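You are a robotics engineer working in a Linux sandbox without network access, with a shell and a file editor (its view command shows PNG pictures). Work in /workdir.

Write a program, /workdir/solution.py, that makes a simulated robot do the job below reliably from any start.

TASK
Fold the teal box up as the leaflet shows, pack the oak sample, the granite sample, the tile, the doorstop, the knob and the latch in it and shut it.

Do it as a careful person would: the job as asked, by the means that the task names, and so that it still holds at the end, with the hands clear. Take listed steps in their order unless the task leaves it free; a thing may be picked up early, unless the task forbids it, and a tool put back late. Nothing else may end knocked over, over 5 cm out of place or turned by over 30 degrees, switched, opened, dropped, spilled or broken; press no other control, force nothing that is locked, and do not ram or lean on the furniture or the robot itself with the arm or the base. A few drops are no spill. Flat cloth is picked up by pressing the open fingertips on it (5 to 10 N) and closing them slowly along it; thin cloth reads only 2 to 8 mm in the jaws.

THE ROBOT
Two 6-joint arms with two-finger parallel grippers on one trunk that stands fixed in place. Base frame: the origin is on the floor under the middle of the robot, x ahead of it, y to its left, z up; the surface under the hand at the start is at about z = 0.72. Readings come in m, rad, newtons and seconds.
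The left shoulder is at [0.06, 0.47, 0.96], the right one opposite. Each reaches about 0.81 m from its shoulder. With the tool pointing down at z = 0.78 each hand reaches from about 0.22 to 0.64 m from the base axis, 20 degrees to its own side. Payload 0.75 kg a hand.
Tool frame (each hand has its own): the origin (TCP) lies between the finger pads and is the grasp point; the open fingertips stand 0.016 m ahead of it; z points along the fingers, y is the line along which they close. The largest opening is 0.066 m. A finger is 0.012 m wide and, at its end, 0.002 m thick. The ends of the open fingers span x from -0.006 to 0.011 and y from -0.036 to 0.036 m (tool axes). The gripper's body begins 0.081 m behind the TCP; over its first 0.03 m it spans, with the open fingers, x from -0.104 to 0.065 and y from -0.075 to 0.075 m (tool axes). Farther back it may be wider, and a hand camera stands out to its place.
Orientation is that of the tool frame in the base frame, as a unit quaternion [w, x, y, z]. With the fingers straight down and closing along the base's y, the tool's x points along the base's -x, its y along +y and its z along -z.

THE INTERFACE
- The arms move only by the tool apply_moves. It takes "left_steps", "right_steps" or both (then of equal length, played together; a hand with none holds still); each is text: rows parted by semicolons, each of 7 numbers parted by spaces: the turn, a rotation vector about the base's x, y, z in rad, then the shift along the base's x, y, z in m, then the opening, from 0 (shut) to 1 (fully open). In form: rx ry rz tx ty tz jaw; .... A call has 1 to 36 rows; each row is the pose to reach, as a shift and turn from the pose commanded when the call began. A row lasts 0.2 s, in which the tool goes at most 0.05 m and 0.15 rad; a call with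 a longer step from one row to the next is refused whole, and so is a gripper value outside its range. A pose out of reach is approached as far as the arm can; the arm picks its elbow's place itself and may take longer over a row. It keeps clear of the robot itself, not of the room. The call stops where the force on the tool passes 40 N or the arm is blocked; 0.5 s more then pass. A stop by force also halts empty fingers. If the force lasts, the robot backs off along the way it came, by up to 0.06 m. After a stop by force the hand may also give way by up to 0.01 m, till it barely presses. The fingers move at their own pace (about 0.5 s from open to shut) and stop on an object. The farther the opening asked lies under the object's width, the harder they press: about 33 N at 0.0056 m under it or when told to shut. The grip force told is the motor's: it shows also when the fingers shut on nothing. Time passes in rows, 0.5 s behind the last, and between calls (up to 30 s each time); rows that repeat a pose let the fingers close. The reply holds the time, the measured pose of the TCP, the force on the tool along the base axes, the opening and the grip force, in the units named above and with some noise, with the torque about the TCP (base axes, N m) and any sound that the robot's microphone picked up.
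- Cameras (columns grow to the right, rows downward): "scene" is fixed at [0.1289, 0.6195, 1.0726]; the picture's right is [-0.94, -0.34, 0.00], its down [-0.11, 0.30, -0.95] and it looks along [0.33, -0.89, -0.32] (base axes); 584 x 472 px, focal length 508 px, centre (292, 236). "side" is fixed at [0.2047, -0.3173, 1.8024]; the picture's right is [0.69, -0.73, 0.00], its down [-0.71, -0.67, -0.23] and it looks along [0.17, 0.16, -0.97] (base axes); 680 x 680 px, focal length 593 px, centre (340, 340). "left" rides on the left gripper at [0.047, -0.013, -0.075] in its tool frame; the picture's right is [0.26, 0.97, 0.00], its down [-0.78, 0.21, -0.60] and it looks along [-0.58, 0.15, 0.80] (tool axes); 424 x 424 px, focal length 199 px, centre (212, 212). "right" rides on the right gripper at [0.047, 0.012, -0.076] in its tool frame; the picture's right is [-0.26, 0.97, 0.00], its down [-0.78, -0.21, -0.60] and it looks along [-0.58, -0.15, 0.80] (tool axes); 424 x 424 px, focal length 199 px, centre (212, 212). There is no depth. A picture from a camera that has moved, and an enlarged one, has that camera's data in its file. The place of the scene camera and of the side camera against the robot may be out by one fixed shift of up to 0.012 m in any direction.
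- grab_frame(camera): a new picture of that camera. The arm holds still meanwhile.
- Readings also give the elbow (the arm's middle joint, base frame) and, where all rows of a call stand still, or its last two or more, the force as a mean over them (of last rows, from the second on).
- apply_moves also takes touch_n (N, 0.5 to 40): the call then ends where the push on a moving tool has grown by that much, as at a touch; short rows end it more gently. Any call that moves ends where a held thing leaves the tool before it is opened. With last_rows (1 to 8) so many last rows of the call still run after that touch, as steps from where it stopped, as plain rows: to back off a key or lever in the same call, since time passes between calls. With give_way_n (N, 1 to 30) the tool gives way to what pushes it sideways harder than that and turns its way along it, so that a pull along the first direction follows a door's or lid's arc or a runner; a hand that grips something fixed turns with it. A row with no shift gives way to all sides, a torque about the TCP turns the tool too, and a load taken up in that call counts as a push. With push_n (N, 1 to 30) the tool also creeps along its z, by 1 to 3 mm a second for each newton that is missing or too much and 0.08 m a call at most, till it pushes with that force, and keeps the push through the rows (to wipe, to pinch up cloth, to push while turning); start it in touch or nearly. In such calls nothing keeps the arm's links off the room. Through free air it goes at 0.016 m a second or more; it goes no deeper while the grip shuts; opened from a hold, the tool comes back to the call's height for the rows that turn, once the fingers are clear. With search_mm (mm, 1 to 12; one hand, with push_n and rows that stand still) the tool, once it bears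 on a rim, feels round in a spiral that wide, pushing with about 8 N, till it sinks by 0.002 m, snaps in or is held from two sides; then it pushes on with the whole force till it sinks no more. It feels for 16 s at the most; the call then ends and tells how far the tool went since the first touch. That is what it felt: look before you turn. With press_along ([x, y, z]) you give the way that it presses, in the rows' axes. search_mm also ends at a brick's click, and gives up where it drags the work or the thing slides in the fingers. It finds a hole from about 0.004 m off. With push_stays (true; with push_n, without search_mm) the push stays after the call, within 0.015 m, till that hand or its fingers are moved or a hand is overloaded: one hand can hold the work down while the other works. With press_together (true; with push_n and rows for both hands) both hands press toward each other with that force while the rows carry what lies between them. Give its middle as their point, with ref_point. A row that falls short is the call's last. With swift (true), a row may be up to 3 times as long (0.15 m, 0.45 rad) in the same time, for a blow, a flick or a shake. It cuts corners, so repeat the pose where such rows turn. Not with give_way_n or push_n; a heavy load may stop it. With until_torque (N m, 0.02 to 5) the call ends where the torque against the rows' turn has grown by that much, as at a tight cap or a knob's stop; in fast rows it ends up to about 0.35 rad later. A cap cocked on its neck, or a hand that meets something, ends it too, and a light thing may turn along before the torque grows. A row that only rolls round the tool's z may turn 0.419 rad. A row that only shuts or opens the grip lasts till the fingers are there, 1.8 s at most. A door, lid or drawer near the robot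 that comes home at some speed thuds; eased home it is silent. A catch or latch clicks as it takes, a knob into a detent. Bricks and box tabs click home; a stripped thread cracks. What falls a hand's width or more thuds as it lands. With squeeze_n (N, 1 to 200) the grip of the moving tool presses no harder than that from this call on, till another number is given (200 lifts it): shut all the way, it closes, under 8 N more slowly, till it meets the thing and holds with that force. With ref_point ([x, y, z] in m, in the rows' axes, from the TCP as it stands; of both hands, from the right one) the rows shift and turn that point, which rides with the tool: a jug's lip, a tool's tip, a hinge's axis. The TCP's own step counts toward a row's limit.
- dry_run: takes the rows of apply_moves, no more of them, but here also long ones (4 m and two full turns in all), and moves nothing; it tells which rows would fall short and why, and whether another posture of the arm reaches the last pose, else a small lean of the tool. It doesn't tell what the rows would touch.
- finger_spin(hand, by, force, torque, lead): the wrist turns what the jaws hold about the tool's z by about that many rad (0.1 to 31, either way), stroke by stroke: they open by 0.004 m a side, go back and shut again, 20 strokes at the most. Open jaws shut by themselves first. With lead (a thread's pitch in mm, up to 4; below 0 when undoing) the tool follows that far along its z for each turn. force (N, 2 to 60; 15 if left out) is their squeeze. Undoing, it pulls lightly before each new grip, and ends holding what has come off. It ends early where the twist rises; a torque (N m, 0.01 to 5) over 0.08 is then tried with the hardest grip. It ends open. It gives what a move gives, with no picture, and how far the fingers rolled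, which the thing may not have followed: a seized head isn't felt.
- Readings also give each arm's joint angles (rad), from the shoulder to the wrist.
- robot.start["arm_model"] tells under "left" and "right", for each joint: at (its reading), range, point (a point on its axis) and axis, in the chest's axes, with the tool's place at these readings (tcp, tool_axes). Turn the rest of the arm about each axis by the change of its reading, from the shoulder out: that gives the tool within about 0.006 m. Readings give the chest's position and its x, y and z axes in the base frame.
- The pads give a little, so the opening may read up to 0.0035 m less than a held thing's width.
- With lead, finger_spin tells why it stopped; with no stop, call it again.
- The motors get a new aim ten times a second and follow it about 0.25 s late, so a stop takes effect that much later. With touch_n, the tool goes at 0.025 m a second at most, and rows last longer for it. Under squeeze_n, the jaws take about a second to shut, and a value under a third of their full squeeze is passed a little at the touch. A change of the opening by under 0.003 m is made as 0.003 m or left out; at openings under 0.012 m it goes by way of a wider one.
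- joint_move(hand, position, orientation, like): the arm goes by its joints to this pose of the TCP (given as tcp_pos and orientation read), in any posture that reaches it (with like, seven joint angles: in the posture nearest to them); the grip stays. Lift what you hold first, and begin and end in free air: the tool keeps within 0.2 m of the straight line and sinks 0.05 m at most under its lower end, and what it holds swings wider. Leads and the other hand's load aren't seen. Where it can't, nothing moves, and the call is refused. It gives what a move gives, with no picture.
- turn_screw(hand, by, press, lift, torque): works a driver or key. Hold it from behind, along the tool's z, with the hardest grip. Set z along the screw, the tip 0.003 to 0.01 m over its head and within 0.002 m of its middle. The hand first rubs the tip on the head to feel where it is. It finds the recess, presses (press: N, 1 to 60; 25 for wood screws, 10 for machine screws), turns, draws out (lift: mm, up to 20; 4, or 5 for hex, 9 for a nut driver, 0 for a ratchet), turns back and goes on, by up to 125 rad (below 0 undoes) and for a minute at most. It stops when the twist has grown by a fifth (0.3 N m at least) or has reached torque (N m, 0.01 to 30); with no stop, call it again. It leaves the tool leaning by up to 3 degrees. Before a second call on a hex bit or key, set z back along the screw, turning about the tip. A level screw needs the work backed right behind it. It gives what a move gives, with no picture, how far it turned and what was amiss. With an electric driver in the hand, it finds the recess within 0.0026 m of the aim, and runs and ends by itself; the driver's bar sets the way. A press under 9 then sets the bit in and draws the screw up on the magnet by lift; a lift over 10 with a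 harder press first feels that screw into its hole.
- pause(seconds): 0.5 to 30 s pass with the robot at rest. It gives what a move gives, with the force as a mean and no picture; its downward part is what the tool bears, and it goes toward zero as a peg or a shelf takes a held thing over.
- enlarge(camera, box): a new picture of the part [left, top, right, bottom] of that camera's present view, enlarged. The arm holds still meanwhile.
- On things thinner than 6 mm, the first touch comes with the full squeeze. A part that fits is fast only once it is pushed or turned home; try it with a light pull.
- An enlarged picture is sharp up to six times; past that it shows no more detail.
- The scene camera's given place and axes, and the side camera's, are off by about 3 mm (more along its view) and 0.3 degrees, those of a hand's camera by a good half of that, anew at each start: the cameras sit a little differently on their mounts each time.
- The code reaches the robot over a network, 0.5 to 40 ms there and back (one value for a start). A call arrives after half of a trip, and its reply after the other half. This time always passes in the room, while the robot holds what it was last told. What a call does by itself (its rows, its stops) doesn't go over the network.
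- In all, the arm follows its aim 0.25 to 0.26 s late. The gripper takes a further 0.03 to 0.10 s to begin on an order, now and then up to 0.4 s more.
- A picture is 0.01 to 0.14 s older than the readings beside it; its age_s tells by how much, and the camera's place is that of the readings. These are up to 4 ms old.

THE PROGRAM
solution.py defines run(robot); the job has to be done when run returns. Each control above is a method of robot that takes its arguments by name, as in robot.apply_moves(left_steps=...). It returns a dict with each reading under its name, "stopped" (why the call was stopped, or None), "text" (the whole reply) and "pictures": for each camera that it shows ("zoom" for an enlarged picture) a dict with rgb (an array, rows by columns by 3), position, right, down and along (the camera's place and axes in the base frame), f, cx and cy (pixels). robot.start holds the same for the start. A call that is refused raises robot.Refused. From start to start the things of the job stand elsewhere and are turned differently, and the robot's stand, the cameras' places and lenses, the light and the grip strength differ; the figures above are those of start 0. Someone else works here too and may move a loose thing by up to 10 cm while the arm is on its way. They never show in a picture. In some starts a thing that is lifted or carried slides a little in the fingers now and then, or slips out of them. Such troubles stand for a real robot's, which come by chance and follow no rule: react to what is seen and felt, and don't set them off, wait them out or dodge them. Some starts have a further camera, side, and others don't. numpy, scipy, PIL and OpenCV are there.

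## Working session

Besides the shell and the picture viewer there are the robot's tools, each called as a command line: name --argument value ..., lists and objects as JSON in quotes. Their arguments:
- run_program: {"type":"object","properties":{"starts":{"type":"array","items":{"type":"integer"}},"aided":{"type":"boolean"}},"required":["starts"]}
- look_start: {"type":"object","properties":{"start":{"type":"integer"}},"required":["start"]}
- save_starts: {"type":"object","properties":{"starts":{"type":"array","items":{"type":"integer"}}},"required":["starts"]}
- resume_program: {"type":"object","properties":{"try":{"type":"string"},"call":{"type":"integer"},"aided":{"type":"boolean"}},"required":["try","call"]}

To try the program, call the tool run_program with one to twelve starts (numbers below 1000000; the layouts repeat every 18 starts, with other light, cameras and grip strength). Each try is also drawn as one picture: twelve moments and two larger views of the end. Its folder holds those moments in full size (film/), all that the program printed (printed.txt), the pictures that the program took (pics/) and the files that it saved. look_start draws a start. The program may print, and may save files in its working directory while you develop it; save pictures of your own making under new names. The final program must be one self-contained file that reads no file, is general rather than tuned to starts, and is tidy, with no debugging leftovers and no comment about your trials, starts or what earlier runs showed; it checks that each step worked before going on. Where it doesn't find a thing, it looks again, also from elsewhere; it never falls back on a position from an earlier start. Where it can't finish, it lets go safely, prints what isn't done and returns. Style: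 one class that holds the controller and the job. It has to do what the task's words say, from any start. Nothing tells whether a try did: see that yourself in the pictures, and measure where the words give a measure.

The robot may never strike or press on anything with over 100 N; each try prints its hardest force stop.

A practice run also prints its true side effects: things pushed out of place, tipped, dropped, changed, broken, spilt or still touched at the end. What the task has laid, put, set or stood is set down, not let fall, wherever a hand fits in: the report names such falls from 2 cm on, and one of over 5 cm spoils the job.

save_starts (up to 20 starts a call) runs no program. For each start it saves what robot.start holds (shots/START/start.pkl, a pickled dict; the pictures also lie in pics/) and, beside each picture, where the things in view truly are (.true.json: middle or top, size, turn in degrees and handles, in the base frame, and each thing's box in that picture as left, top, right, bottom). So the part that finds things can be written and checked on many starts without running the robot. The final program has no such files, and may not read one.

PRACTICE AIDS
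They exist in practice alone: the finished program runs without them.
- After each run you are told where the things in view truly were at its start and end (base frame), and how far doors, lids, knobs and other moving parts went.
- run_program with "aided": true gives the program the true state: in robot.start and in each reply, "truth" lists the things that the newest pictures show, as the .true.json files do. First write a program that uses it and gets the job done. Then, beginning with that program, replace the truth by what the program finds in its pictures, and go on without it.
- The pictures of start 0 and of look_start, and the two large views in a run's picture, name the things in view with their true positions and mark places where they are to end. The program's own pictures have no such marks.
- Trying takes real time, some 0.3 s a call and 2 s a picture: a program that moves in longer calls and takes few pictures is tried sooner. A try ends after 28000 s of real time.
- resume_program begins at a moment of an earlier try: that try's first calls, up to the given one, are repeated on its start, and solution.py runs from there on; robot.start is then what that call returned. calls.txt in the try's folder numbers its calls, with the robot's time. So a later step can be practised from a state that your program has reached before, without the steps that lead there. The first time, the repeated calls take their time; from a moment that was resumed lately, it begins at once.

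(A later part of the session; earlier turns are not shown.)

run_program --starts '[100,101,102,103,104,105,106,107,110,113]'

```text
start 100: the program ran to its end; ended at 1506 s after 801 calls; force stops 0; side effects: none; picture: runs/082_start100/film.png
truly, at the start (base frame, m): teal box middle [0.432, -0.243, 0.721], turned 157.0 degrees; oak sample middle [0.431, 0.028, 0.729], turned -38.0 degrees; teal box inside top [0.431, -0.244, 0.723], turned 157.0 degrees; granite sample middle [0.464, 0.131, 0.729], turned 172.0 degrees; tile middle [0.595, 0.255, 0.729], turned 10.0 degrees; doorstop middle [0.317, 0.102, 0.731], turned -146.0 degrees; knob middle [0.385, 0.285, 0.731], turned -137.0 degrees; latch middle [0.639, 0.092, 0.73], turned 44.0 degrees; teal box right side middle [0.32, -0.195, 0.721], turned to 0.0 degrees (shut 90.0, open 0.0); teal box right front ear middle [0.371, -0.078, 0.721], turned to -0.0 degrees (shut 90.0, open 0.0); teal box front wall middle [0.481, -0.127, 0.721], turned to -0.0 degrees (shut 90.0, open 0.0); teal box wall top middle [0.492, -0.101, 0.721], turned to -0.0 degrees (shut 90.0, open 0.0); teal box right back ear middle [0.271, -0.31, 0.721], turned to 0.0 degrees (shut 90.0, open 0.0); teal box inner wall middle [0.503, -0.076, 0.721], turned to 0.0 degrees (shut 90.0, open 0.0); teal box back wall middle [0.382, -0.359, 0.721], turned to -0.0 degrees (shut 90.0, open 0.0); teal box left side middle [0.543, -0.29, 0.721], turned to 0.0 degrees (shut 90.0, open 0.0)
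truly, at the end (base frame, m): teal box middle [0.38, -0.103, 0.721], turned -166.0 degrees; oak sample middle [0.345, -0.165, 0.732], turned -79.0 degrees; teal box inside top [0.38, -0.104, 0.723], turned -166.0 degrees; granite sample middle [0.418, -0.048, 0.732], turned -76.0 degrees; tile middle [0.326, -0.068, 0.732], turned -78.0 degrees; doorstop middle [0.449, -0.15, 0.734], turned 87.0 degrees; knob middle [0.437, -0.101, 0.734], turned -32.0 degrees; latch middle [0.382, -0.103, 0.733], turned -76.0 degrees; teal box right back ear middle [0.336, -0.214, 0.746], turned to 90.9 degrees (shut 90.0, open 0.0); teal box back wall middle [0.404, -0.202, 0.746], turned to 87.5 degrees (shut 90.0, open 0.0); teal box right lid wing middle [0.291, -0.128, 0.752], turned to 89.4 degrees (shut 90.0, open 0.0); teal box left back ear middle [0.47, -0.181, 0.746], turned to 90.9 degrees (shut 90.0, open 0.0); teal box right side middle [0.286, -0.125, 0.746], turned to 89.5 degrees (shut 90.0, open 0.0); teal box lid middle [0.382, -0.109, 0.771], turned to 91.9 degrees (shut 90.0, open 0.0)
truly, parts that move: teal box right side turns from 90 (shut) to 0 (open) degrees: 0 at the start, -0.5 to 139.4 on the way, 89.5 at the end; teal box right front ear turns from 90 (shut) to 0 (open) degrees: -0 at the start, -7.2 to 158.2 on the way, 89.6 at the end; teal box front wall turns from 90 (shut) to 0 (open) degrees: -0 at the start, -3.8 to 91.4 on the way, 89.5 at the end; teal box wall top turns from 90 (shut) to 0 (open) degrees: -0 at the start, -0.2 to 103.9 on the way, 81.7 at the end; teal box right back ear turns from 90 (shut) to 0 (open) degrees: 0 at the start, -8.9 to 157.8 on the way, 90.9 at the end; teal box inner wall turns from 90 (shut) to 0 (open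) degrees: 0 at the start, 0 to 108.9 on the way, 97.4 at the end; teal box back wall turns from 90 (shut) to 0 (open) degrees: -0 at the start, -0.5 to 87.5 on the way, 87.5 at the end; teal box left side turns from 90 (shut) to 0 (open) degrees: 0 at the start, -0.3 to 139 on the way, 88.7 at the end
The box is folded, packed and shut.

start 101: the program ran to its end; ended at 1408 s after 747 calls; force stops 0; side effects: none; picture: runs/082_start101/film.png
truly, at the start (base frame, m): teal box middle [0.365, -0.251, 0.721], turned 151.0 degrees; oak sample middle [0.39, 0.074, 0.729], turned 87.0 degrees; teal box inside top [0.364, -0.253, 0.723], turned 151.0 degrees; granite sample middle [0.578, -0.038, 0.729], turned -91.0 degrees; tile middle [0.417, 0.19, 0.729], turned -106.0 degrees; doorstop middle [0.28, 0.011, 0.731], turned 17.0 degrees; knob middle [0.53, 0.16, 0.731], turned 85.0 degrees; latch middle [0.268, 0.098, 0.73], turned 92.0 degrees; teal box right front ear middle [0.32, -0.081, 0.721], turned to -0.0 degrees (shut 90.0, open 0.0); teal box right side middle [0.259, -0.193, 0.721], turned to 0.0 degrees (shut 90.0, open 0.0); teal box front wall middle [0.426, -0.14, 0.721], turned to -0.0 degrees (shut 90.0, open 0.0); teal box wall top middle [0.439, -0.116, 0.721], turned to -0.0 degrees (shut 90.0, open 0.0); teal box inner wall middle [0.452, -0.092, 0.721], turned to 0.0 degrees (shut 90.0, open 0.0); teal box right back ear middle [0.199, -0.303, 0.721], turned to 0.0 degrees (shut 90.0, open 0.0); teal box left front ear middle [0.532, -0.197, 0.721], turned to -0.0 degrees (shut 90.0, open 0.0); teal box left side middle [0.472, -0.309, 0.721], turned to 0.0 degrees (shut 90.0, open 0.0)
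truly, at the end (base frame, m): teal box middle [0.344, -0.098, 0.721], turned -172.0 degrees; oak sample middle [0.285, -0.067, 0.732], turned -83.0 degrees; teal box inside top [0.344, -0.1, 0.723], turned -172.0 degrees; granite sample middle [0.307, -0.167, 0.732], turned -80.0 degrees; tile middle [0.388, -0.048, 0.732], turned -82.0 degrees; doorstop middle [0.4, -0.149, 0.734], turned 106.0 degrees; knob middle [0.393, -0.105, 0.734], turned 63.0 degrees; latch middle [0.342, -0.105, 0.733], turned -81.0 degrees; teal box right back ear middle [0.29, -0.205, 0.746], turned to 91.0 degrees (shut 90.0, open 0.0); teal box back wall middle [0.359, -0.2, 0.746], turned to 87.6 degrees (shut 90.0, open 0.0); teal box left back ear middle [0.427, -0.185, 0.746], turned to 91.1 degrees (shut 90.0, open 0.0); teal box lid middle [0.345, -0.105, 0.771], turned to 92.1 degrees (shut 90.0, open 0.0); teal box right lid wing middle [0.253, -0.115, 0.752], turned to 89.8 degrees (shut 90.0, open 0.0); teal box right side middle [0.248, -0.112, 0.746], turned to 89.5 degrees (shut 90.0, open 0.0)
truly, parts that move: teal box right front ear turns from 90 (shut) to 0 (open) degrees: -0 at the start, -7.5 to 158.2 on the way, 89.6 at the end; teal box right side turns from 90 (shut) to 0 (open) degrees: 0 at the start, -0.1 to 139.1 on the way, 89.5 at the end; teal box front wall turns from 90 (shut) to 0 (open) degrees: -0 at the start, -1.6 to 90.6 on the way, 89.5 at the end; teal box wall top turns from 90 (shut) to 0 (open) degrees: -0 at the start, -0.2 to 101.2 on the way, 83 at the end; teal box inner wall turns from 90 (shut) to 0 (open) degrees: 0 at the start, 0 to 100.2 on the way, 96.1 at the end; teal box right back ear turns from 90 (shut) to 0 (open) degrees: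 0 at the start, -6.8 to 157.5 on the way, 91 at the end; teal box left front ear turns from 90 (shut) to 0 (open) degrees: -0 at the start, -8.2 to 157.2 on the way, 89.6 at the end; teal box left side turns from 90 (shut) to 0 (open) degrees: 0 at the start, -0.1 to 139.9 on the way, 88.7 at the end
curl rim did not work: the box is not where it was
The box is folded, packed and shut.

start 102: the program ran to its end; ended at 1317 s after 671 calls; force stops 0; side effects: none; picture: runs/082_start102/film.png
truly, at the start (base frame, m): teal box middle [0.439, -0.276, 0.721], turned 171.0 degrees; oak sample middle [0.517, -0.016, 0.729], turned 8.0 degrees; teal box inside top [0.439, -0.278, 0.723], turned 171.0 degrees; granite sample middle [0.381, 0.088, 0.729], turned 100.0 degrees; tile middle [0.59, 0.135, 0.729], turned 67.0 degrees; doorstop middle [0.272, 0.023, 0.731], turned -35.0 degrees; knob middle [0.4, 0.258, 0.731], turned 57.0 degrees; latch middle [0.299, 0.174, 0.73], turned 3.0 degrees; teal box right front ear middle [0.341, -0.131, 0.721], turned to -0.0 degrees (shut 90.0, open 0.0); teal box right side middle [0.32, -0.257, 0.721], turned to 0.0 degrees (shut 90.0, open 0.0); teal box front wall middle [0.46, -0.151, 0.721], turned to -0.0 degrees (shut 90.0, open 0.0); teal box wall top middle [0.464, -0.124, 0.721], turned to -0.0 degrees (shut 90.0, open 0.0); teal box inner wall middle [0.469, -0.097, 0.721], turned to 0.0 degrees (shut 90.0, open 0.0); teal box right back ear middle [0.3, -0.381, 0.721], turned to 0.0 degrees (shut 90.0, open 0.0); teal box back wall middle [0.419, -0.401, 0.721], turned to -0.0 degrees (shut 90.0, open 0.0); teal box left front ear middle [0.579, -0.17, 0.721], turned to -0.0 degrees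 (shut 90.0, open 0.0)
truly, at the end (base frame, m): teal box middle [0.333, -0.108, 0.721], turned -173.0 degrees; oak sample middle [0.291, -0.169, 0.732], turned 97.0 degrees; teal box inside top [0.333, -0.11, 0.723], turned -173.0 degrees; granite sample middle [0.378, -0.062, 0.732], turned -83.0 degrees; tile middle [0.281, -0.07, 0.732], turned 91.0 degrees; doorstop middle [0.394, -0.163, 0.734], turned 64.0 degrees; knob middle [0.388, -0.112, 0.734], turned 156.0 degrees; latch middle [0.335, -0.113, 0.733], turned 95.0 degrees; teal box right back ear middle [0.277, -0.214, 0.746], turned to 90.7 degrees (shut 90.0, open 0.0); teal box back wall middle [0.346, -0.21, 0.746], turned to 87.5 degrees (shut 90.0, open 0.0); teal box left back ear middle [0.414, -0.196, 0.746], turned to 90.7 degrees (shut 90.0, open 0.0); teal box lid middle [0.334, -0.115, 0.772], turned to 91.5 degrees (shut 90.0, open 0.0); teal box right lid wing middle [0.242, -0.123, 0.753], turned to 89.9 degrees (shut 90.0, open 0.0); teal box right side middle [0.237, -0.12, 0.746], turned to 89.5 degrees (shut 90.0, open 0.0)
truly, parts that move: teal box right front ear turns from 90 (shut) to 0 (open) degrees: -0 at the start, -6.6 to 158.3 on the way, 89.6 at the end; teal box right side turns from 90 (shut) to 0 (open) degrees: 0 at the start, -0.5 to 138.6 on the way, 89.5 at the end; teal box front wall turns from 90 (shut) to 0 (open) degrees: -0 at the start, -1.9 to 90.8 on the way, 89.5 at the end; teal box wall top turns from 90 (shut) to 0 (open) degrees: -0 at the start, -0.2 to 99.1 on the way, 80.5 at the end; teal box inner wall turns from 90 (shut) to 0 (open) degrees: 0 at the start, 0 to 108.8 on the way, 98.6 at the end; teal box right back ear turns from 90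 (shut) to 0 (open) degrees: 0 at the start, -6.4 to 158.8 on the way, 90.7 at the end; teal box back wall turns from 90 (shut) to 0 (open) degrees: -0 at the start, -0.7 to 87.5 on the way, 87.5 at the end; teal box left front ear turns from 90 (shut) to 0 (open) degrees: -0 at the start, -9.8 to 157.4 on the way, 89.6 at the end
The box is folded, packed and shut.

start 103: the program ran to its end; ended at 1309 s after 674 calls; force stops 0; side effects: none; picture: runs/082_start103/film.png
truly, at the start (base frame, m): teal box middle [0.326, -0.139, 0.721], turned 173.0 degrees; oak sample middle [0.314, 0.246, 0.729], turned -37.0 degrees; teal box inside top [0.326, -0.141, 0.723], turned 173.0 degrees; granite sample middle [0.413, 0.164, 0.729], turned 97.0 degrees; tile middle [0.571, 0.258, 0.729], turned 13.0 degrees; doorstop middle [0.332, 0.104, 0.731], turned -41.0 degrees; knob middle [0.638, 0.171, 0.731], turned -11.0 degrees; latch middle [0.508, 0.18, 0.73], turned -174.0 degrees; teal box front wall middle [0.341, -0.014, 0.721], turned to -0.0 degrees (shut 90.0, open 0.0); teal box right front ear middle [0.221, 0.001, 0.721], turned to -0.0 degrees (shut 90.0, open 0.0); teal box wall top middle [0.344, 0.014, 0.721], turned to -0.0 degrees (shut 90.0, open 0.0); teal box inner wall middle [0.347, 0.041, 0.721], turned to 0.0 degrees (shut 90.0, open 0.0); teal box right side middle [0.206, -0.125, 0.721], turned to 0.0 degrees (shut 90.0, open 0.0); teal box left front ear middle [0.461, -0.027, 0.721], turned to -0.0 degrees (shut 90.0, open 0.0); teal box left side middle [0.446, -0.154, 0.721], turned to 0.0 degrees (shut 90.0, open 0.0); teal box back wall middle [0.311, -0.265, 0.721], turned to -0.0 degrees (shut 90.0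, open 0.0)
truly, at the end (base frame, m): teal box middle [0.364, -0.103, 0.721], turned -162.0 degrees; oak sample middle [0.334, -0.173, 0.732], turned 107.0 degrees; teal box inside top [0.365, -0.104, 0.723], turned -162.0 degrees; granite sample middle [0.4, -0.052, 0.732], turned -72.0 degrees; tile middle [0.302, -0.077, 0.732], turned -71.0 degrees; doorstop middle [0.435, -0.145, 0.734], turned -163.0 degrees; knob middle [0.42, -0.099, 0.734], turned -43.0 degrees; latch middle [0.365, -0.111, 0.733], turned 108.0 degrees; teal box right back ear middle [0.329, -0.217, 0.746], turned to 89.9 degrees (shut 90.0, open 0.0); teal box back wall middle [0.396, -0.2, 0.746], turned to 88.8 degrees (shut 90.0, open 0.0); teal box right lid wing middle [0.277, -0.134, 0.748], turned to 89.6 degrees (shut 90.0, open 0.0); teal box right side middle [0.272, -0.132, 0.746], turned to 89.5 degrees (shut 90.0, open 0.0); teal box left back ear middle [0.46, -0.175, 0.746], turned to 89.6 degrees (shut 90.0, open 0.0); teal box lid middle [0.366, -0.108, 0.767], turned to 93.1 degrees (shut 90.0, open 0.0)
truly, parts that move: teal box front wall turns from 90 (shut) to 0 (open) degrees: -0 at the start, -2.2 to 90.7 on the way, 89.5 at the end; teal box right front ear turns from 90 (shut) to 0 (open) degrees: -0 at the start, -5.5 to 157.3 on the way, 89.6 at the end; teal box wall top turns from 90 (shut) to 0 (open) degrees: -0 at the start, -0.2 to 101.2 on the way, 80.7 at the end; teal box inner wall turns from 90 (shut) to 0 (open) degrees: 0 at the start, 0 to 108.9 on the way, 98.3 at the end; teal box right side turns from 90 (shut) to 0 (open) degrees: 0 at the start, -0.9 to 138.2 on the way, 89.5 at the end; teal box left front ear turns from 90 (shut)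 to 0 (open) degrees: -0 at the start, -7.9 to 157.2 on the way, 89.6 at the end; teal box left side turns from 90 (shut) to 0 (open) degrees: 0 at the start, -0.1 to 139.8 on the way, 88.7 at the end; teal box back wall turns from 90 (shut) to 0 (open) degrees: -0 at the start, -0.8 to 88.8 on the way, 88.8 at the end
The box is folded, packed and shut.

start 104: the program ran to its end; ended at 161 s after 74 calls; force stops 0; side effects: sb box right side is still touched; sb box right back ear is still touched; picture: runs/082_start104/film.png
truly, at the start (base frame, m): teal box middle [0.434, -0.181, 0.721], turned 165.0 degrees; oak sample middle [0.413, 0.267, 0.729], turned -163.0 degrees; teal box inside top [0.433, -0.183, 0.723], turned 165.0 degrees; granite sample middle [0.392, 0.109, 0.729], turned -40.0 degrees; tile middle [0.658, 0.203, 0.729], turned -133.0 degrees; doorstop middle [0.255, 0.069, 0.731], turned -8.0 degrees; knob middle [0.419, 0.196, 0.731], turned -73.0 degrees; latch middle [0.272, 0.233, 0.73], turned 16.0 degrees; teal box right side middle [0.316, -0.15, 0.721], turned to 0.0 degrees (shut 90.0, open 0.0); teal box front wall middle [0.466, -0.059, 0.721], turned to -0.0 degrees (shut 90.0, open 0.0); teal box right front ear middle [0.349, -0.027, 0.721], turned to -0.0 degrees (shut 90.0, open 0.0); teal box wall top middle [0.473, -0.032, 0.721], turned to -0.0 degrees (shut 90.0, open 0.0); teal box inner wall middle [0.48, -0.006, 0.721], turned to 0.0 degrees (shut 90.0, open 0.0); teal box back wall middle [0.401, -0.303, 0.721], turned to -0.0 degrees (shut 90.0, open 0.0); teal box right back ear middle [0.285, -0.272, 0.721], turned to 0.0 degrees (shut 90.0, open 0.0); teal box left side middle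 [0.551, -0.212, 0.721], turned to 0.0 degrees (shut 90.0, open 0.0)
truly, at the end (base frame, m): teal box middle [0.416, -0.333, 1.099], turned -179.0 degrees; oak sample middle [0.413, 0.267, 0.729], turned -163.0 degrees; teal box inside top [0.416, -0.335, 1.098], turned -179.0 degrees; granite sample middle [0.392, 0.109, 0.729], turned -40.0 degrees; tile middle [0.658, 0.203, 0.729], turned -133.0 degrees; doorstop middle [0.255, 0.069, 0.731], turned -8.0 degrees; knob middle [0.419, 0.196, 0.731], turned -73.0 degrees; latch middle [0.272, 0.233, 0.73], turned 16.0 degrees; teal box right back ear middle [0.293, -0.404, 0.999], turned to 22.4 degrees (shut 90.0, open 0.0); teal box right side middle [0.295, -0.334, 1.102], turned to -1.8 degrees (shut 90.0, open 0.0); teal box back wall middle [0.414, -0.394, 0.988], turned to -1.4 degrees (shut 90.0, open 0.0); teal box right lid wing middle [0.3, -0.453, 0.881], turned to 0.0 degrees (shut 90.0, open 0.0); teal box lid middle [0.411, -0.45, 0.881], turned to -0.6 degrees (shut 90.0, open 0.0); teal box right front ear middle [0.297, -0.272, 1.213], turned to 0.0 degrees (shut 90.0, open 0.0); teal box left back ear middle [0.535, -0.393, 0.985], turned to 0.0 degrees (shut 90.0, open 0.0); teal box front wall middle [0.418, -0.272, 1.209], turned to -0.0 degrees (shut 90.0, open 0.0)
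truly, parts that move: teal box right side turns from 90 (shut) to 0 (open) degrees: 0 at the start, -1.8 to 0 on the way, -1.8 at the end; teal box front wall turns from 90 (shut) to 0 (open) degrees: -0 at the start, -0 to -0 on the way, -0 at the end; teal box right front ear turns from 90 (shut) to 0 (open) degrees: -0 at the start, -0 to -0 on the way, 0 at the end; teal box wall top turns from 90 (shut) to 0 (open) degrees: -0 at the start, -0 to -0 on the way, -0 at the end; teal box inner wall turns from 90 (shut) to 0 (open) degrees: 0 at the start, 0 to 0 on the way, 0 at the end; teal box back wall turns from 90 (shut) to 0 (open) degrees: -0 at the start, -1.4 to 0.2 on the way, -1.4 at the end; teal box right back ear turns from 90 (shut) to 0 (open) degrees: 0 at the start, 0 to 53.3 on the way, 22.4 at the end; teal box left side turns from 90 (shut) to 0 (open) degrees: 0 at the start, 0 to 0 on the way, 0 at the end
tip ear did not work: stopped in row 3 (right hand): the held thing left the tool; the commanded pose is now the measured one
Not done (the box is not to be made out): the box is neither folded up nor shut; not packed: oak sample, granite sample, tile, doorstop, knob, latch.

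start 105: the program ran to its end; ended at 1428 s after 808 calls; force stops 1, the hardest at 40 N; side effects: none; picture: runs/082_start105/film.png
truly, at the start (base frame, m): teal box middle [0.31, -0.242, 0.721], turned 179.0 degrees; oak sample middle [0.21, 0.167, 0.729], turned 132.0 degrees; teal box inside top [0.31, -0.243, 0.723], turned 179.0 degrees; granite sample middle [0.458, 0.076, 0.729], turned -84.0 degrees; tile middle [0.44, -0.022, 0.729], turned -170.0 degrees; doorstop middle [0.232, 0.008, 0.731], turned -86.0 degrees; knob middle [0.569, 0.003, 0.731], turned -165.0 degrees; latch middle [0.503, -0.203, 0.73], turned 68.0 degrees; teal box front wall middle [0.312, -0.116, 0.721], turned to -0.0 degrees (shut 90.0, open 0.0); teal box wall top middle [0.313, -0.088, 0.721], turned to -0.0 degrees (shut 90.0, open 0.0); teal box inner wall middle [0.314, -0.06, 0.721], turned to 0.0 degrees (shut 90.0, open 0.0); teal box left front ear middle [0.434, -0.117, 0.721], turned to -0.0 degrees (shut 90.0, open 0.0); teal box right front ear middle [0.192, -0.112, 0.721], turned to -0.0 degrees (shut 90.0, open 0.0); teal box left side middle [0.431, -0.244, 0.721], turned to 0.0 degrees (shut 90.0, open 0.0); teal box right side middle [0.189, -0.239, 0.721], turned to 0.0 degrees (shut 90.0, open 0.0); teal box back wall middle [0.307, -0.368, 0.721], turned to -0.0 degrees (shut 90.0, open 0.0)
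truly, at the end (base frame, m): teal box middle [0.389, 0.019, 0.721], turned 179.0 degrees; oak sample middle [0.34, -0.042, 0.732], turned -90.0 degrees; teal box inside top [0.389, 0.017, 0.723], turned 179.0 degrees; granite sample middle [0.437, 0.061, 0.732], turned 88.0 degrees; tile middle [0.339, 0.065, 0.732], turned -90.0 degrees; doorstop middle [0.439, -0.049, 0.734], turned 52.0 degrees; knob middle [0.569, 0.003, 0.731], turned -165.0 degrees; latch middle [0.386, 0.013, 0.733], turned 89.0 degrees; teal box lid flap middle [0.383, -0.326, 0.819], turned to 0.3 degrees (shut 90.0, open 0.0); teal box right lid wing middle [0.273, -0.219, 0.778], turned to 1.3 degrees (shut 90.0, open 0.0); teal box lid middle [0.385, -0.218, 0.776], turned to -2.0 degrees (shut 90.0, open 0.0); teal box left lid wing middle [0.496, -0.223, 0.778], turned to 0.4 degrees (shut 90.0, open 0.0); teal box wall top middle [0.39, 0.117, 0.771], turned to 80.8 degrees (shut 90.0, open 0.0); teal box right front ear middle [0.322, 0.118, 0.747], turned to 89.7 degrees (shut 90.0, open 0.0); teal box front wall middle [0.39, 0.121, 0.746], turned to 89.5 degrees (shut 90.0, open 0.0); teal box inner wall middle [0.39, 0.114, 0.747], turned to 98.2 degrees (shut 90.0, open 0.0)
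truly, parts that move: teal box front wall turns from 90 (shut) to 0 (open) degrees: -0 at the start, -6.3 to 90.5 on the way, 89.5 at the end; teal box wall top turns from 90 (shut) to 0 (open) degrees: -0 at the start, -0.1 to 105.7 on the way, 80.8 at the end; teal box inner wall turns from 90 (shut) to 0 (open) degrees: 0 at the start, 0 to 108.8 on the way, 98.2 at the end; teal box left front ear turns from 90 (shut) to 0 (open) degrees: -0 at the start, -9 to 157.4 on the way, 89.7 at the end; teal box right front ear turns from 90 (shut) to 0 (open) degrees: -0 at the start, -6.8 to 159 on the way, 89.7 at the end; teal box left side turns from 90 (shut) to 0 (open) degrees: 0 at the start, -0.5 to 140.3 on the way, 88.6 at the end; teal box right side turns from 90 (shut) to 0 (open) degrees: 0 at the start, -0.3 to 139.2 on the way, 88.7 at the end; teal box back wall turns from 90 (shut) to 0 (open) degrees: -0 at the start, -5 to 25.3 on the way, 23.4 at the end
tip ear did not work: the ear slid out from between the fingers
roll in did not work: stopped in row 3 (left hand): the force on the tool passed its limit at 40 N (the readings are from after the stop); the commanded pose is now the measured one
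pack did not work: the left hand holds 0.0 mm
pack did not work: no hand can take the knob
pack did not work: no hand can take the knob
pack did not work: no hand can take the knob
pack did not work: no hand can take the knob
pack did not work: no hand can take the knob
pack did not work: no hand can take the knob
pack did not work: no hand can take the knob
pack did not work: no hand can take the knob
pack did not work: no hand can take the knob
pack did not work: no hand can take the knob
pack did not work: no hand can take the knob or the granite sample
Not done (pack keeps failing): the box is not shut; not packed: knob.

start 106: the program ran to its end; ended at 1069 s after 567 calls; force stops 1, the hardest at 42 N; side effects: sb leaflet on the floor; picture: runs/082_start106/film.png
truly, at the start (base frame, m): teal box middle [0.396, -0.306, 0.721], turned -173.0 degrees; oak sample middle [0.448, 0.24, 0.729], turned -105.0 degrees; teal box inside top [0.396, -0.308, 0.723], turned -173.0 degrees; granite sample middle [0.538, 0.023, 0.729], turned 152.0 degrees; tile middle [0.602, 0.108, 0.729], turned 159.0 degrees; doorstop middle [0.269, 0.156, 0.731], turned -161.0 degrees; knob middle [0.438, 0.008, 0.731], turned 64.0 degrees; latch middle [0.454, 0.1, 0.73], turned -173.0 degrees; teal box front wall middle [0.382, -0.181, 0.721], turned to -0.0 degrees (shut 90.0, open 0.0); teal box wall top middle [0.378, -0.153, 0.721], turned to -0.0 degrees (shut 90.0, open 0.0); teal box inner wall middle [0.375, -0.126, 0.721], turned to 0.0 degrees (shut 90.0, open 0.0); teal box right front ear middle [0.261, -0.193, 0.721], turned to -0.0 degrees (shut 90.0, open 0.0); teal box left front ear middle [0.502, -0.166, 0.721], turned to -0.0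 degrees (shut 90.0, open 0.0); teal box right side middle [0.276, -0.32, 0.721], turned to 0.0 degrees (shut 90.0, open 0.0); teal box left side middle [0.516, -0.292, 0.721], turned to 0.0 degrees (shut 90.0, open 0.0); teal box back wall middle [0.41, -0.432, 0.721], turned to -0.0 degrees (shut 90.0, open 0.0)
truly, at the end (base frame, m): teal box middle [0.477, -0.094, 0.721], turned -35.0 degrees; oak sample middle [0.459, -0.044, 0.732], turned -125.0 degrees; teal box inside top [0.478, -0.092, 0.723], turned -35.0 degrees; granite sample middle [0.444, 0.092, 0.729], turned -173.0 degrees; tile middle [0.491, 0.214, 0.729], turned 147.0 degrees; doorstop middle [0.49, -0.002, 0.734], turned -170.0 degrees; knob middle [0.426, 0.037, 0.735], turned 46.0 degrees; latch middle [0.556, 0.027, 0.739], turned -137.0 degrees; teal box wall top middle [0.421, -0.175, 0.771], turned to 79.6 degrees (shut 90.0, open 0.0); teal box front wall middle [0.419, -0.178, 0.746], turned to 89.5 degrees (shut 90.0, open 0.0); teal box right front ear middle [0.477, -0.213, 0.747], turned to 89.6 degrees (shut 90.0, open 0.0); teal box inner wall middle [0.423, -0.172, 0.748], turned to 99.4 degrees (shut 90.0, open 0.0); teal box left front ear middle [0.365, -0.136, 0.747], turned to 89.9 degrees (shut 90.0, open 0.0); teal box left lid wing middle [0.527, 0.175, 0.74], turned to 1.4 degrees (shut 90.0, open 0.0)
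truly, parts that move: teal box front wall turns from 90 (shut) to 0 (open) degrees: -0 at the start, -1.4 to 90.8 on the way, 89.5 at the end; teal box wall top turns from 90 (shut) to 0 (open) degrees: -0 at the start, -1.3 to 98.8 on the way, 79.6 at the end; teal box inner wall turns from 90 (shut) to 0 (open) degrees: 0 at the start, 0 to 108.8 on the way, 99.4 at the end; teal box right front ear turns from 90 (shut) to 0 (open) degrees: -0 at the start, -6.9 to 157.8 on the way, 89.6 at the end; teal box left front ear turns from 90 (shut) to 0 (open) degrees: -0 at the start, -8.5 to 157.4 on the way, 89.9 at the end; teal box right side turns from 90 (shut) to 0 (open) degrees: 0 at the start, -0.3 to 138.8 on the way, 88.9 at the end; teal box left side turns from 90 (shut) to 0 (open) degrees: 0 at the start, -0.3 to 139.4 on the way, 88.5 at the end; teal box back wall turns from 90 (shut) to 0 (open) degrees: -0 at the start, -1 to 32 on the way, 8.1 at the end
tip ear did not work: the ear slid out from between the fingers
pack did not work: stopped in row 1 (right hand): the force on the tool passed its limit at 42 N (the readings are from after the stop); the commanded pose is now the measured one
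pack did not work: stopped in row 6 (right hand): the held thing left the tool; the commanded pose is now the measured one
Not done (the box is not to be made out): the box is not shut; not packed: granite sample, tile, knob.

start 107: the program ran to its end; ended at 1458 s after 761 calls; force stops 0; side effects: none; picture: runs/082_start107/film.png
truly, at the start (base frame, m): teal box middle [0.519, -0.284, 0.721], turned 178.0 degrees; oak sample middle [0.415, -0.027, 0.729], turned 165.0 degrees; teal box inside top [0.519, -0.286, 0.723], turned 178.0 degrees; granite sample middle [0.42, 0.156, 0.729], turned -56.0 degrees; tile middle [0.591, 0.223, 0.729], turned 135.0 degrees; doorstop middle [0.422, 0.05, 0.731], turned 51.0 degrees; knob middle [0.64, 0.118, 0.731], turned 144.0 degrees; latch middle [0.532, 0.132, 0.73], turned -165.0 degrees; teal box right front ear middle [0.403, -0.151, 0.721], turned to -0.0 degrees (shut 90.0, open 0.0); teal box inner wall middle [0.526, -0.102, 0.721], turned to 0.0 degrees (shut 90.0, open 0.0); teal box wall top middle [0.525, -0.13, 0.721], turned to 0.0 degrees (shut 90.0, open 0.0); teal box right side middle [0.398, -0.279, 0.721], turned to 0.0 degrees (shut 90.0, open 0.0); teal box front wall middle [0.524, -0.158, 0.721], turned to 0.0 degrees (shut 90.0, open 0.0)
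truly, at the end (base frame, m): teal box middle [0.406, -0.162, 0.721], turned -178.0 degrees; oak sample middle [0.356, -0.117, 0.732], turned 91.0 degrees; teal box inside top [0.406, -0.164, 0.723], turned -178.0 degrees; granite sample middle [0.454, -0.118, 0.732], turned 92.0 degrees; tile middle [0.36, -0.218, 0.732], turned 88.0 degrees; doorstop middle [0.456, -0.214, 0.734], turned 156.0 degrees; knob middle [0.459, -0.172, 0.734], turned 98.0 degrees; latch middle [0.405, -0.156, 0.733], turned 92.0 degrees; teal box right back ear middle [0.34, -0.262, 0.746], turned to 90.5 degrees (shut 90.0, open 0.0); teal box back wall middle [0.409, -0.265, 0.746], turned to 87.5 degrees (shut 90.0, open 0.0); teal box left back ear middle [0.478, -0.258, 0.746], turned to 90.4 degrees (shut 90.0, open 0.0); teal box lid middle [0.406, -0.169, 0.77], turned to 92.6 degrees (shut 90.0, open 0.0); teal box right lid wing middle [0.314, -0.169, 0.751], turned to 90.5 degrees (shut 90.0, open 0.0); teal box right side middle [0.309, -0.165, 0.746], turned to 89.5 degrees (shut 90.0, open 0.0); teal box left lid wing middle [0.498, -0.163, 0.751], turned to 89.3 degrees (shut 90.0, open 0.0); teal box left side middle [0.502, -0.159, 0.746], turned to 89.5 degrees (shut 90.0, open 0.0)
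truly, parts that move: teal box right front ear turns from 90 (shut) to 0 (open) degrees: -0 at the start, -6 to 157.4 on the way, 89.6 at the end; teal box inner wall turns from 90 (shut) to 0 (open) degrees: 0 at the start, 0 to 108.9 on the way, 99.3 at the end; teal box wall top turns from 90 (shut) to 0 (open) degrees: 0 at the start, -0.1 to 98.3 on the way, 79.8 at the end; teal box right side turns from 90 (shut) to 0 (open) degrees: 0 at the start, -0.2 to 138.3 on the way, 89.5 at the end; teal box front wall turns from 90 (shut) to 0 (open) degrees: 0 at the start, -1 to 90.5 on the way, 89.5 at the end; teal box right back ear turns from 90 (shut) to 0 (open) degrees: 0 at the start, -5.9 to 157.7 on the way, 90.5 at the end; teal box back wall turns from 90 (shut) to 0 (open) degrees: -0 at the start, -1 to 87.5 on the way, 87.5 at the end; teal box left front ear turns from 90 (shut) to 0 (open) degrees: 0 at the start, -8.5 to 157.4 on the way, 89.6 at the end
pack did not work: the left hand holds 0.0 mm
The box is folded, packed and shut.

start 110: the program ran to its end; ended at 1701 s after 964 calls; force stops 0; side effects: none; picture: runs/082_start110/film.png
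truly, at the start (base frame, m): teal box middle [0.329, -0.356, 0.721], turned 142.0 degrees; oak sample middle [0.418, 0.023, 0.729], turned -2.0 degrees; teal box inside top [0.328, -0.357, 0.723], turned 142.0 degrees; granite sample middle [0.293, 0.13, 0.729], turned 3.0 degrees; tile middle [0.504, -0.048, 0.729], turned -86.0 degrees; doorstop middle [0.263, 0.044, 0.731], turned -35.0 degrees; knob middle [0.416, 0.11, 0.731], turned 92.0 degrees; latch middle [0.314, -0.068, 0.73], turned 143.0 degrees; teal box front wall middle [0.406, -0.256, 0.721], turned to -0.0 degrees (shut 90.0, open 0.0); teal box right front ear middle [0.31, -0.181, 0.721], turned to -0.0 degrees (shut 90.0, open 0.0); teal box wall top middle [0.423, -0.233, 0.721], turned to -0.0 degrees (shut 90.0, open 0.0); teal box right side middle [0.233, -0.282, 0.721], turned to 0.0 degrees (shut 90.0, open 0.0); teal box inner wall middle [0.439, -0.212, 0.721], turned to 0.0 degrees (shut 90.0, open 0.0); teal box left front ear middle [0.502, -0.328, 0.721], turned to -0.0 degrees (shut 90.0, open 0.0); teal box left side middle [0.425, -0.43, 0.721], turned to 0.0 degrees (shut 90.0, open 0.0); teal box right back ear middle [0.156, -0.382, 0.721], turned to 0.0 degrees (shut 90.0, open 0.0)
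truly, at the end (base frame, m): teal box middle [0.356, -0.233, 0.721], turned -173.0 degrees; oak sample middle [0.313, -0.297, 0.732], turned -83.0 degrees; teal box inside top [0.357, -0.235, 0.723], turned -173.0 degrees; granite sample middle [0.3, -0.189, 0.732], turned -84.0 degrees; tile middle [0.387, -0.168, 0.732], turned 7.0 degrees; doorstop middle [0.413, -0.287, 0.734], turned 60.0 degrees; knob middle [0.409, -0.243, 0.734], turned -72.0 degrees; latch middle [0.359, -0.239, 0.733], turned -83.0 degrees; teal box back wall middle [0.368, -0.335, 0.746], turned to 87.5 degrees (shut 90.0, open 0.0); teal box lid middle [0.357, -0.24, 0.771], turned to 92.2 degrees (shut 90.0, open 0.0); teal box left back ear middle [0.436, -0.322, 0.746], turned to 90.3 degrees (shut 90.0, open 0.0); teal box right lid wing middle [0.265, -0.247, 0.752], turned to 88.2 degrees (shut 90.0, open 0.0); teal box right side middle [0.26, -0.244, 0.746], turned to 89.5 degrees (shut 90.0, open 0.0); teal box left lid wing middle [0.449, -0.226, 0.752], turned to 88.6 degrees (shut 90.0, open 0.0); teal box left side middle [0.453, -0.222, 0.746], turned to 89.5 degrees (shut 90.0, open 0.0); teal box wall top middle [0.345, -0.135, 0.771], turned to 82.1 degrees (shut 90.0, open 0.0)
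truly, parts that move: teal box front wall turns from 90 (shut) to 0 (open) degrees: -0 at the start, -4.5 to 90.5 on the way, 89.5 at the end; teal box right front ear turns from 90 (shut) to 0 (open) degrees: -0 at the start, -6.8 to 157.9 on the way, 89.6 at the end; teal box wall top turns from 90 (shut) to 0 (open) degrees: -0 at the start, -0.2 to 109.6 on the way, 82.1 at the end; teal box right side turns from 90 (shut) to 0 (open) degrees: 0 at the start, -0.1 to 139.1 on the way, 89.5 at the end; teal box inner wall turns from 90 (shut) to 0 (open) degrees: 0 at the start, 0 to 109.1 on the way, 97 at the end; teal box left front ear turns from 90 (shut) to 0 (open) degrees: -0 at the start, -10 to 157.9 on the way, 89.6 at the end; teal box left side turns from 90 (shut) to 0 (open) degrees: 0 at the start, -0.2 to 140.8 on the way, 89.5 at the end; teal box right back ear turns from 90 (shut) to 0 (open) degrees: 0 at the start, -8.1 to 157.9 on the way, 90.2 at the end
turn ears did not work: stopped in row 6 (left hand): the held thing left the tool; the commanded pose is now the measured one
turn ears did not work: stopped in row 11 (left hand): the held thing left the tool; the commanded pose is now the measured one
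pack did not work: the left hand holds 0.0 mm
pack did not work: the left hand met something on its way
The box is folded, packed and shut.

start 113: the program ran to its end; ended at 1537 s after 856 calls; force stops 0; side effects: none; picture: runs/082_start113/film.png
truly, at the start (base frame, m): teal box middle [0.34, -0.156, 0.721], turned -167.0 degrees; oak sample middle [0.373, 0.221, 0.729], turned -10.0 degrees; teal box inside top [0.34, -0.158, 0.723], turned -167.0 degrees; granite sample middle [0.613, 0.169, 0.729], turned 45.0 degrees; tile middle [0.476, 0.22, 0.729], turned 139.0 degrees; doorstop middle [0.562, 0.071, 0.731], turned -97.0 degrees; knob middle [0.304, 0.282, 0.731], turned -83.0 degrees; latch middle [0.423, 0.123, 0.73], turned 14.0 degrees; teal box front wall middle [0.311, -0.033, 0.721], turned to -0.0 degrees (shut 90.0, open 0.0); teal box wall top middle [0.305, -0.006, 0.721], turned to -0.0 degrees (shut 90.0, open 0.0); teal box inner wall middle [0.298, 0.02, 0.721], turned to 0.0 degrees (shut 90.0, open 0.0); teal box right front ear middle [0.193, -0.06, 0.721], turned to -0.0 degrees (shut 90.0, open 0.0); teal box right side middle [0.222, -0.184, 0.721], turned to 0.0 degrees (shut 90.0, open 0.0); teal box left front ear middle [0.429, -0.005, 0.721], turned to -0.0 degrees (shut 90.0, open 0.0); teal box left side middle [0.458, -0.129, 0.721], turned to 0.0 degrees (shut 90.0, open 0.0); teal box back wall middle [0.368, -0.279, 0.721], turned to -0.0 degrees (shut 90.0, open 0.0)
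truly, at the end (base frame, m): teal box middle [0.344, -0.108, 0.721], turned -172.0 degrees; oak sample middle [0.304, -0.169, 0.732], turned 96.0 degrees; teal box inside top [0.345, -0.109, 0.723], turned -172.0 degrees; granite sample middle [0.375, -0.044, 0.732], turned -172.0 degrees; tile middle [0.292, -0.075, 0.732], turned 98.0 degrees; doorstop middle [0.405, -0.159, 0.734], turned -110.0 degrees; knob middle [0.398, -0.114, 0.734], turned 108.0 degrees; latch middle [0.35, -0.115, 0.733], turned -82.0 degrees; teal box right back ear middle [0.29, -0.214, 0.746], turned to 90.7 degrees (shut 90.0, open 0.0); teal box back wall middle [0.359, -0.209, 0.746], turned to 87.5 degrees (shut 90.0, open 0.0); teal box left back ear middle [0.427, -0.195, 0.746], turned to 90.7 degrees (shut 90.0, open 0.0); teal box lid middle [0.345, -0.115, 0.771], turned to 91.9 degrees (shut 90.0, open 0.0); teal box right lid wing middle [0.254, -0.124, 0.752], turned to 90.7 degrees (shut 90.0, open 0.0); teal box right side middle [0.249, -0.121, 0.746], turned to 89.5 degrees (shut 90.0, open 0.0)
truly, parts that move: teal box front wall turns from 90 (shut) to 0 (open) degrees: -0 at the start, -2 to 90.5 on the way, 89.5 at the end; teal box wall top turns from 90 (shut) to 0 (open) degrees: -0 at the start, -0.2 to 104.3 on the way, 80.4 at the end; teal box inner wall turns from 90 (shut) to 0 (open) degrees: 0 at the start, 0 to 108.7 on the way, 98.7 at the end; teal box right front ear turns from 90 (shut) to 0 (open) degrees: -0 at the start, -8.2 to 158.2 on the way, 89.6 at the end; teal box right side turns from 90 (shut) to 0 (open) degrees: 0 at the start, -0.4 to 139.3 on the way, 89.5 at the end; teal box left front ear turns from 90 (shut) to 0 (open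) degrees: -0 at the start, -8.2 to 158.6 on the way, 89.6 at the end; teal box left side turns from 90 (shut) to 0 (open) degrees: 0 at the start, -0.2 to 139.9 on the way, 88.6 at the end; teal box back wall turns from 90 (shut) to 0 (open) degrees: -0 at the start, -0.3 to 87.5 on the way, 87.5 at the end
pack did not work: the left hand holds 0.0 mm
pack did not work: the knob is not where it was
The box is folded, packed and shut.
```

```bash
cd /workdir
ls runs/082_start104 runs/082_start104/film; sed -n 42,75p runs/082_start104/calls.txt | tr '\n' ';'; ls runs/082_start104/pics | grep png | tail -12 | tr '\n' ' '
```

```text
runs/082_start104:
calls.txt
film
film.png
pics
printed.txt
solution.py

runs/082_start104/film:
00_0s.png
01_16s.png
02_36s.png
03_44s.png
04_61s.png
05_82s.png
06_94s.png
07_108s.png
08_120s.png
09_129s.png
10_147s.png
11_161s.png
42 93.1 s grab_frame;43 94.5 s apply_moves;44 94.5 s grab_frame;45 99.2 s apply_moves;46 100.1 s apply_moves;47 100.2 s grab_frame;48 101.1 s apply_moves;49 102.2 s apply_moves;50 107.8 s apply_moves;51 110.7 s apply_moves;52 112.0 s apply_moves;53 114.1 s apply_moves;54 116.3 s apply_moves;55 117.5 s apply_moves;56 118.4 s apply_moves;57 119.5 s apply_moves;58 120.3 s apply_moves;59 121.0 s joint_move;60 125.5 s apply_moves;61 126.3 s joint_move;62 128.8 s apply_moves;63 128.8 s grab_frame;64 128.8 s enlarge;65 137.5 s apply_moves;66 138.9 s apply_moves;67 138.9 s grab_frame;68 138.9 s grab_frame;69 146.8 s apply_moves;70 148.7 s apply_moves;71 148.7 s grab_frame;72 148.7 s grab_frame;73 159.2 s apply_moves;74 161.0 s apply_moves;042_left.png 046_left.png 050_left.png 052_left.png 055_left.png 059_right.png 079_right.png 080_zoom.png 084_right.png 085_left.png 089_right.png 090_left.png 
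```

View /workdir/runs/082_start104/film.png

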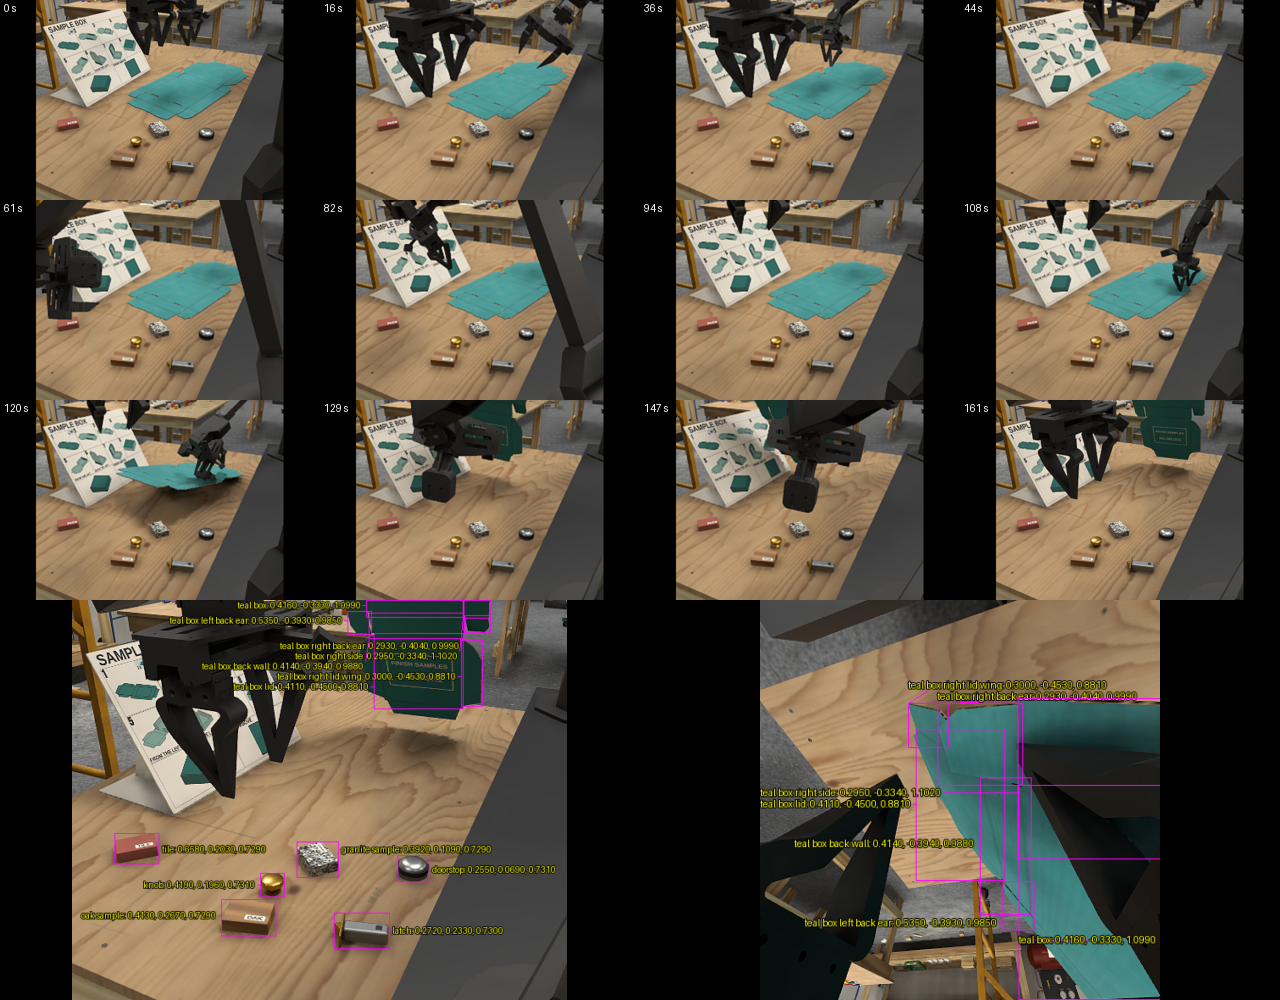

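View /workdir/runs/082_start106/film.png

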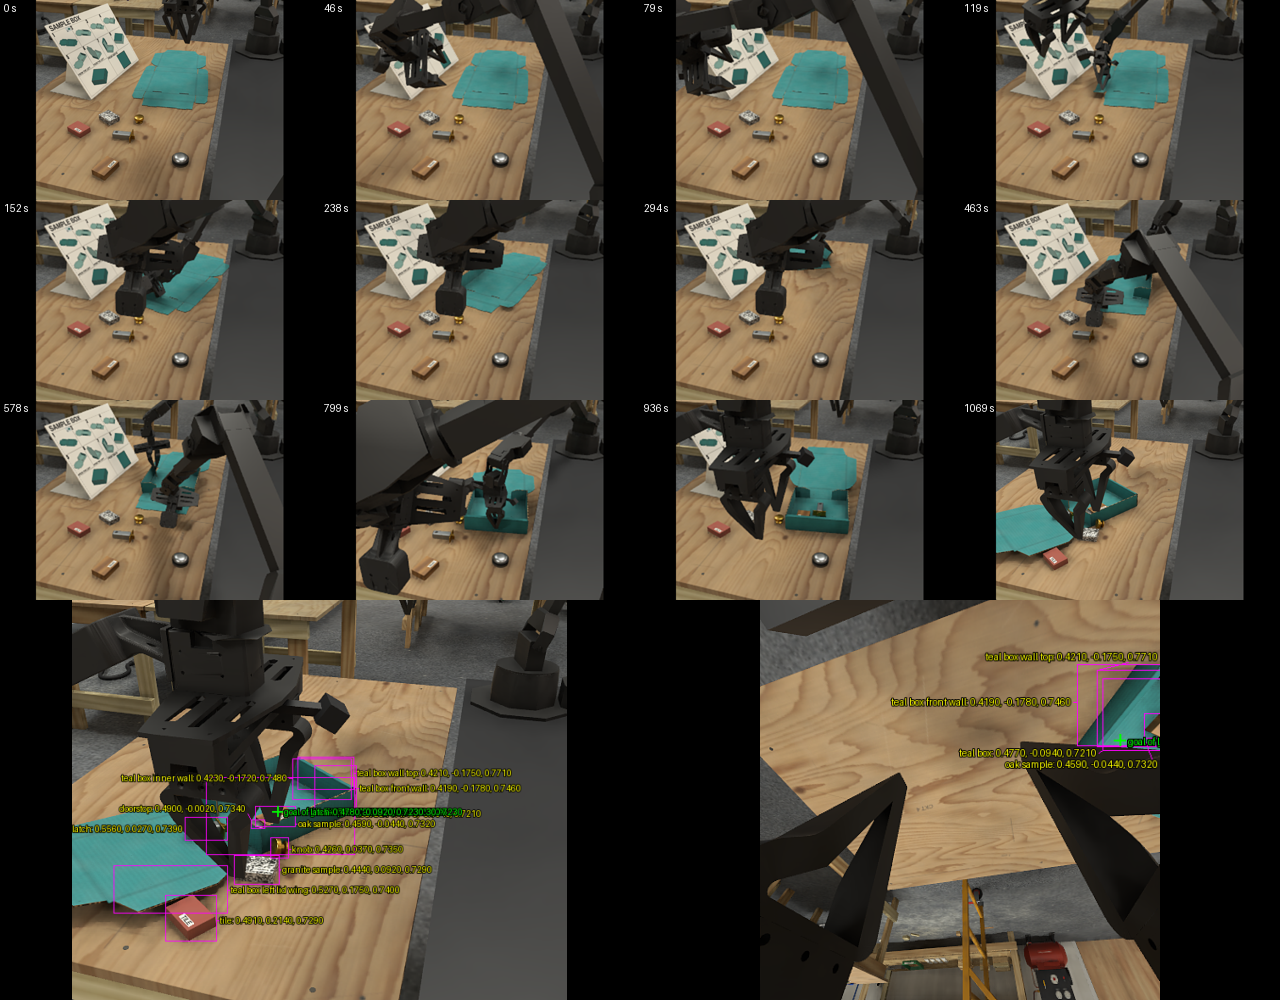

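```bash
cd /workdir; sed -n '470,567p' runs/082_start106/calls.txt | awk '{printf "%s %s %s; ", $1,$2,substr($4,1,5)}'; echo; ls runs/082_start106/pics | grep png | tail -30 | tr '\n' ' '
```

```text
470 914.7 apply; 471 915.4 apply; 472 916.2 apply; 473 917.3 apply; 474 918.5 apply; 475 919.3 apply; 476 920.6 apply; 477 922.5 apply; 478 923.3 joint; 479 927.4 apply; 480 928.2 joint; 481 931.2 apply; 482 931.2 grab_; 483 931.3 enlar; 484 936.0 apply; 485 937.0 apply; 486 937.0 grab_; 487 938.0 apply; 488 938.0 grab_; 489 942.7 apply; 490 944.0 apply; 491 944.1 grab_; 492 945.1 apply; 493 945.8 apply; 494 946.6 apply; 495 947.3 apply; 496 948.3 apply; 497 949.0 apply; 498 949.9 apply; 499 950.6 apply; 500 951.8 apply; 501 953.5 apply; 502 956.4 apply; 503 957.2 apply; 504 962.2 apply; 505 962.9 apply; 506 963.0 grab_; 507 964.4 apply; 508 965.1 apply; 509 966.1 apply; 510 966.8 apply; 511 968.2 apply; 512 969.1 apply; 513 970.5 apply; 514 975.2 apply; 515 976.5 apply; 516 978.9 apply; 517 980.2 apply; 518 980.3 grab_; 519 981.7 apply; 520 982.5 apply; 521 983.3 apply; 522 984.2 apply; 523 985.0 apply; 524 986.3 apply; 525 987.1 apply; 526 988.0 apply; 527 989.2 apply; 528 990.6 apply; 529 993.9 apply; 530 994.0 grab_; 531 994.0 enlar; 532 999.6 apply; 533 1003.2 apply; 534 1004.6 apply; 535 1004.6 grab_; 536 1005.6 apply; 537 1006.4 apply; 538 1007.1 apply; 539 1008.2 apply; 540 1009.0 apply; 541 1009.8 apply; 542 1015.3 apply; 543 1018.6 apply; 544 1019.3 apply; 545 1024.7 apply; 546 1025.7 apply; 547 1025.7 grab_; 548 1026.9 apply; 549 1029.5 apply; 550 1030.9 apply; 551 1031.6 apply; 552 1032.4 joint; 553 1036.6 apply; 554 1037.3 joint; 555 1039.3 apply; 556 1039.3 grab_; 557 1039.4 enlar; 558 1047.4 apply; 559 1048.7 apply; 560 1048.8 grab_; 561 1048.8 grab_; 562 1055.4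 apply; 563 1056.8 apply; 564 1056.8 grab_; 565 1056.9 grab_; 566 1066.5 apply; 567 1068.9 apply; 
407_right.png 408_zoom.png 418_left.png 442_right.png 443_zoom.png 446_right.png 459_right.png 460_zoom.png 464_left.png 477_left.png 488_left.png 500_left.png 512_right.png 530_right.png 531_zoom.png 535_right.png 537_right.png 540_right.png 555_right.png 567_right.png 580_right.png 581_zoom.png 585_right.png 597_right.png 607_right.png 608_zoom.png 611_right.png 612_left.png 615_right.png 616_left.png 
```

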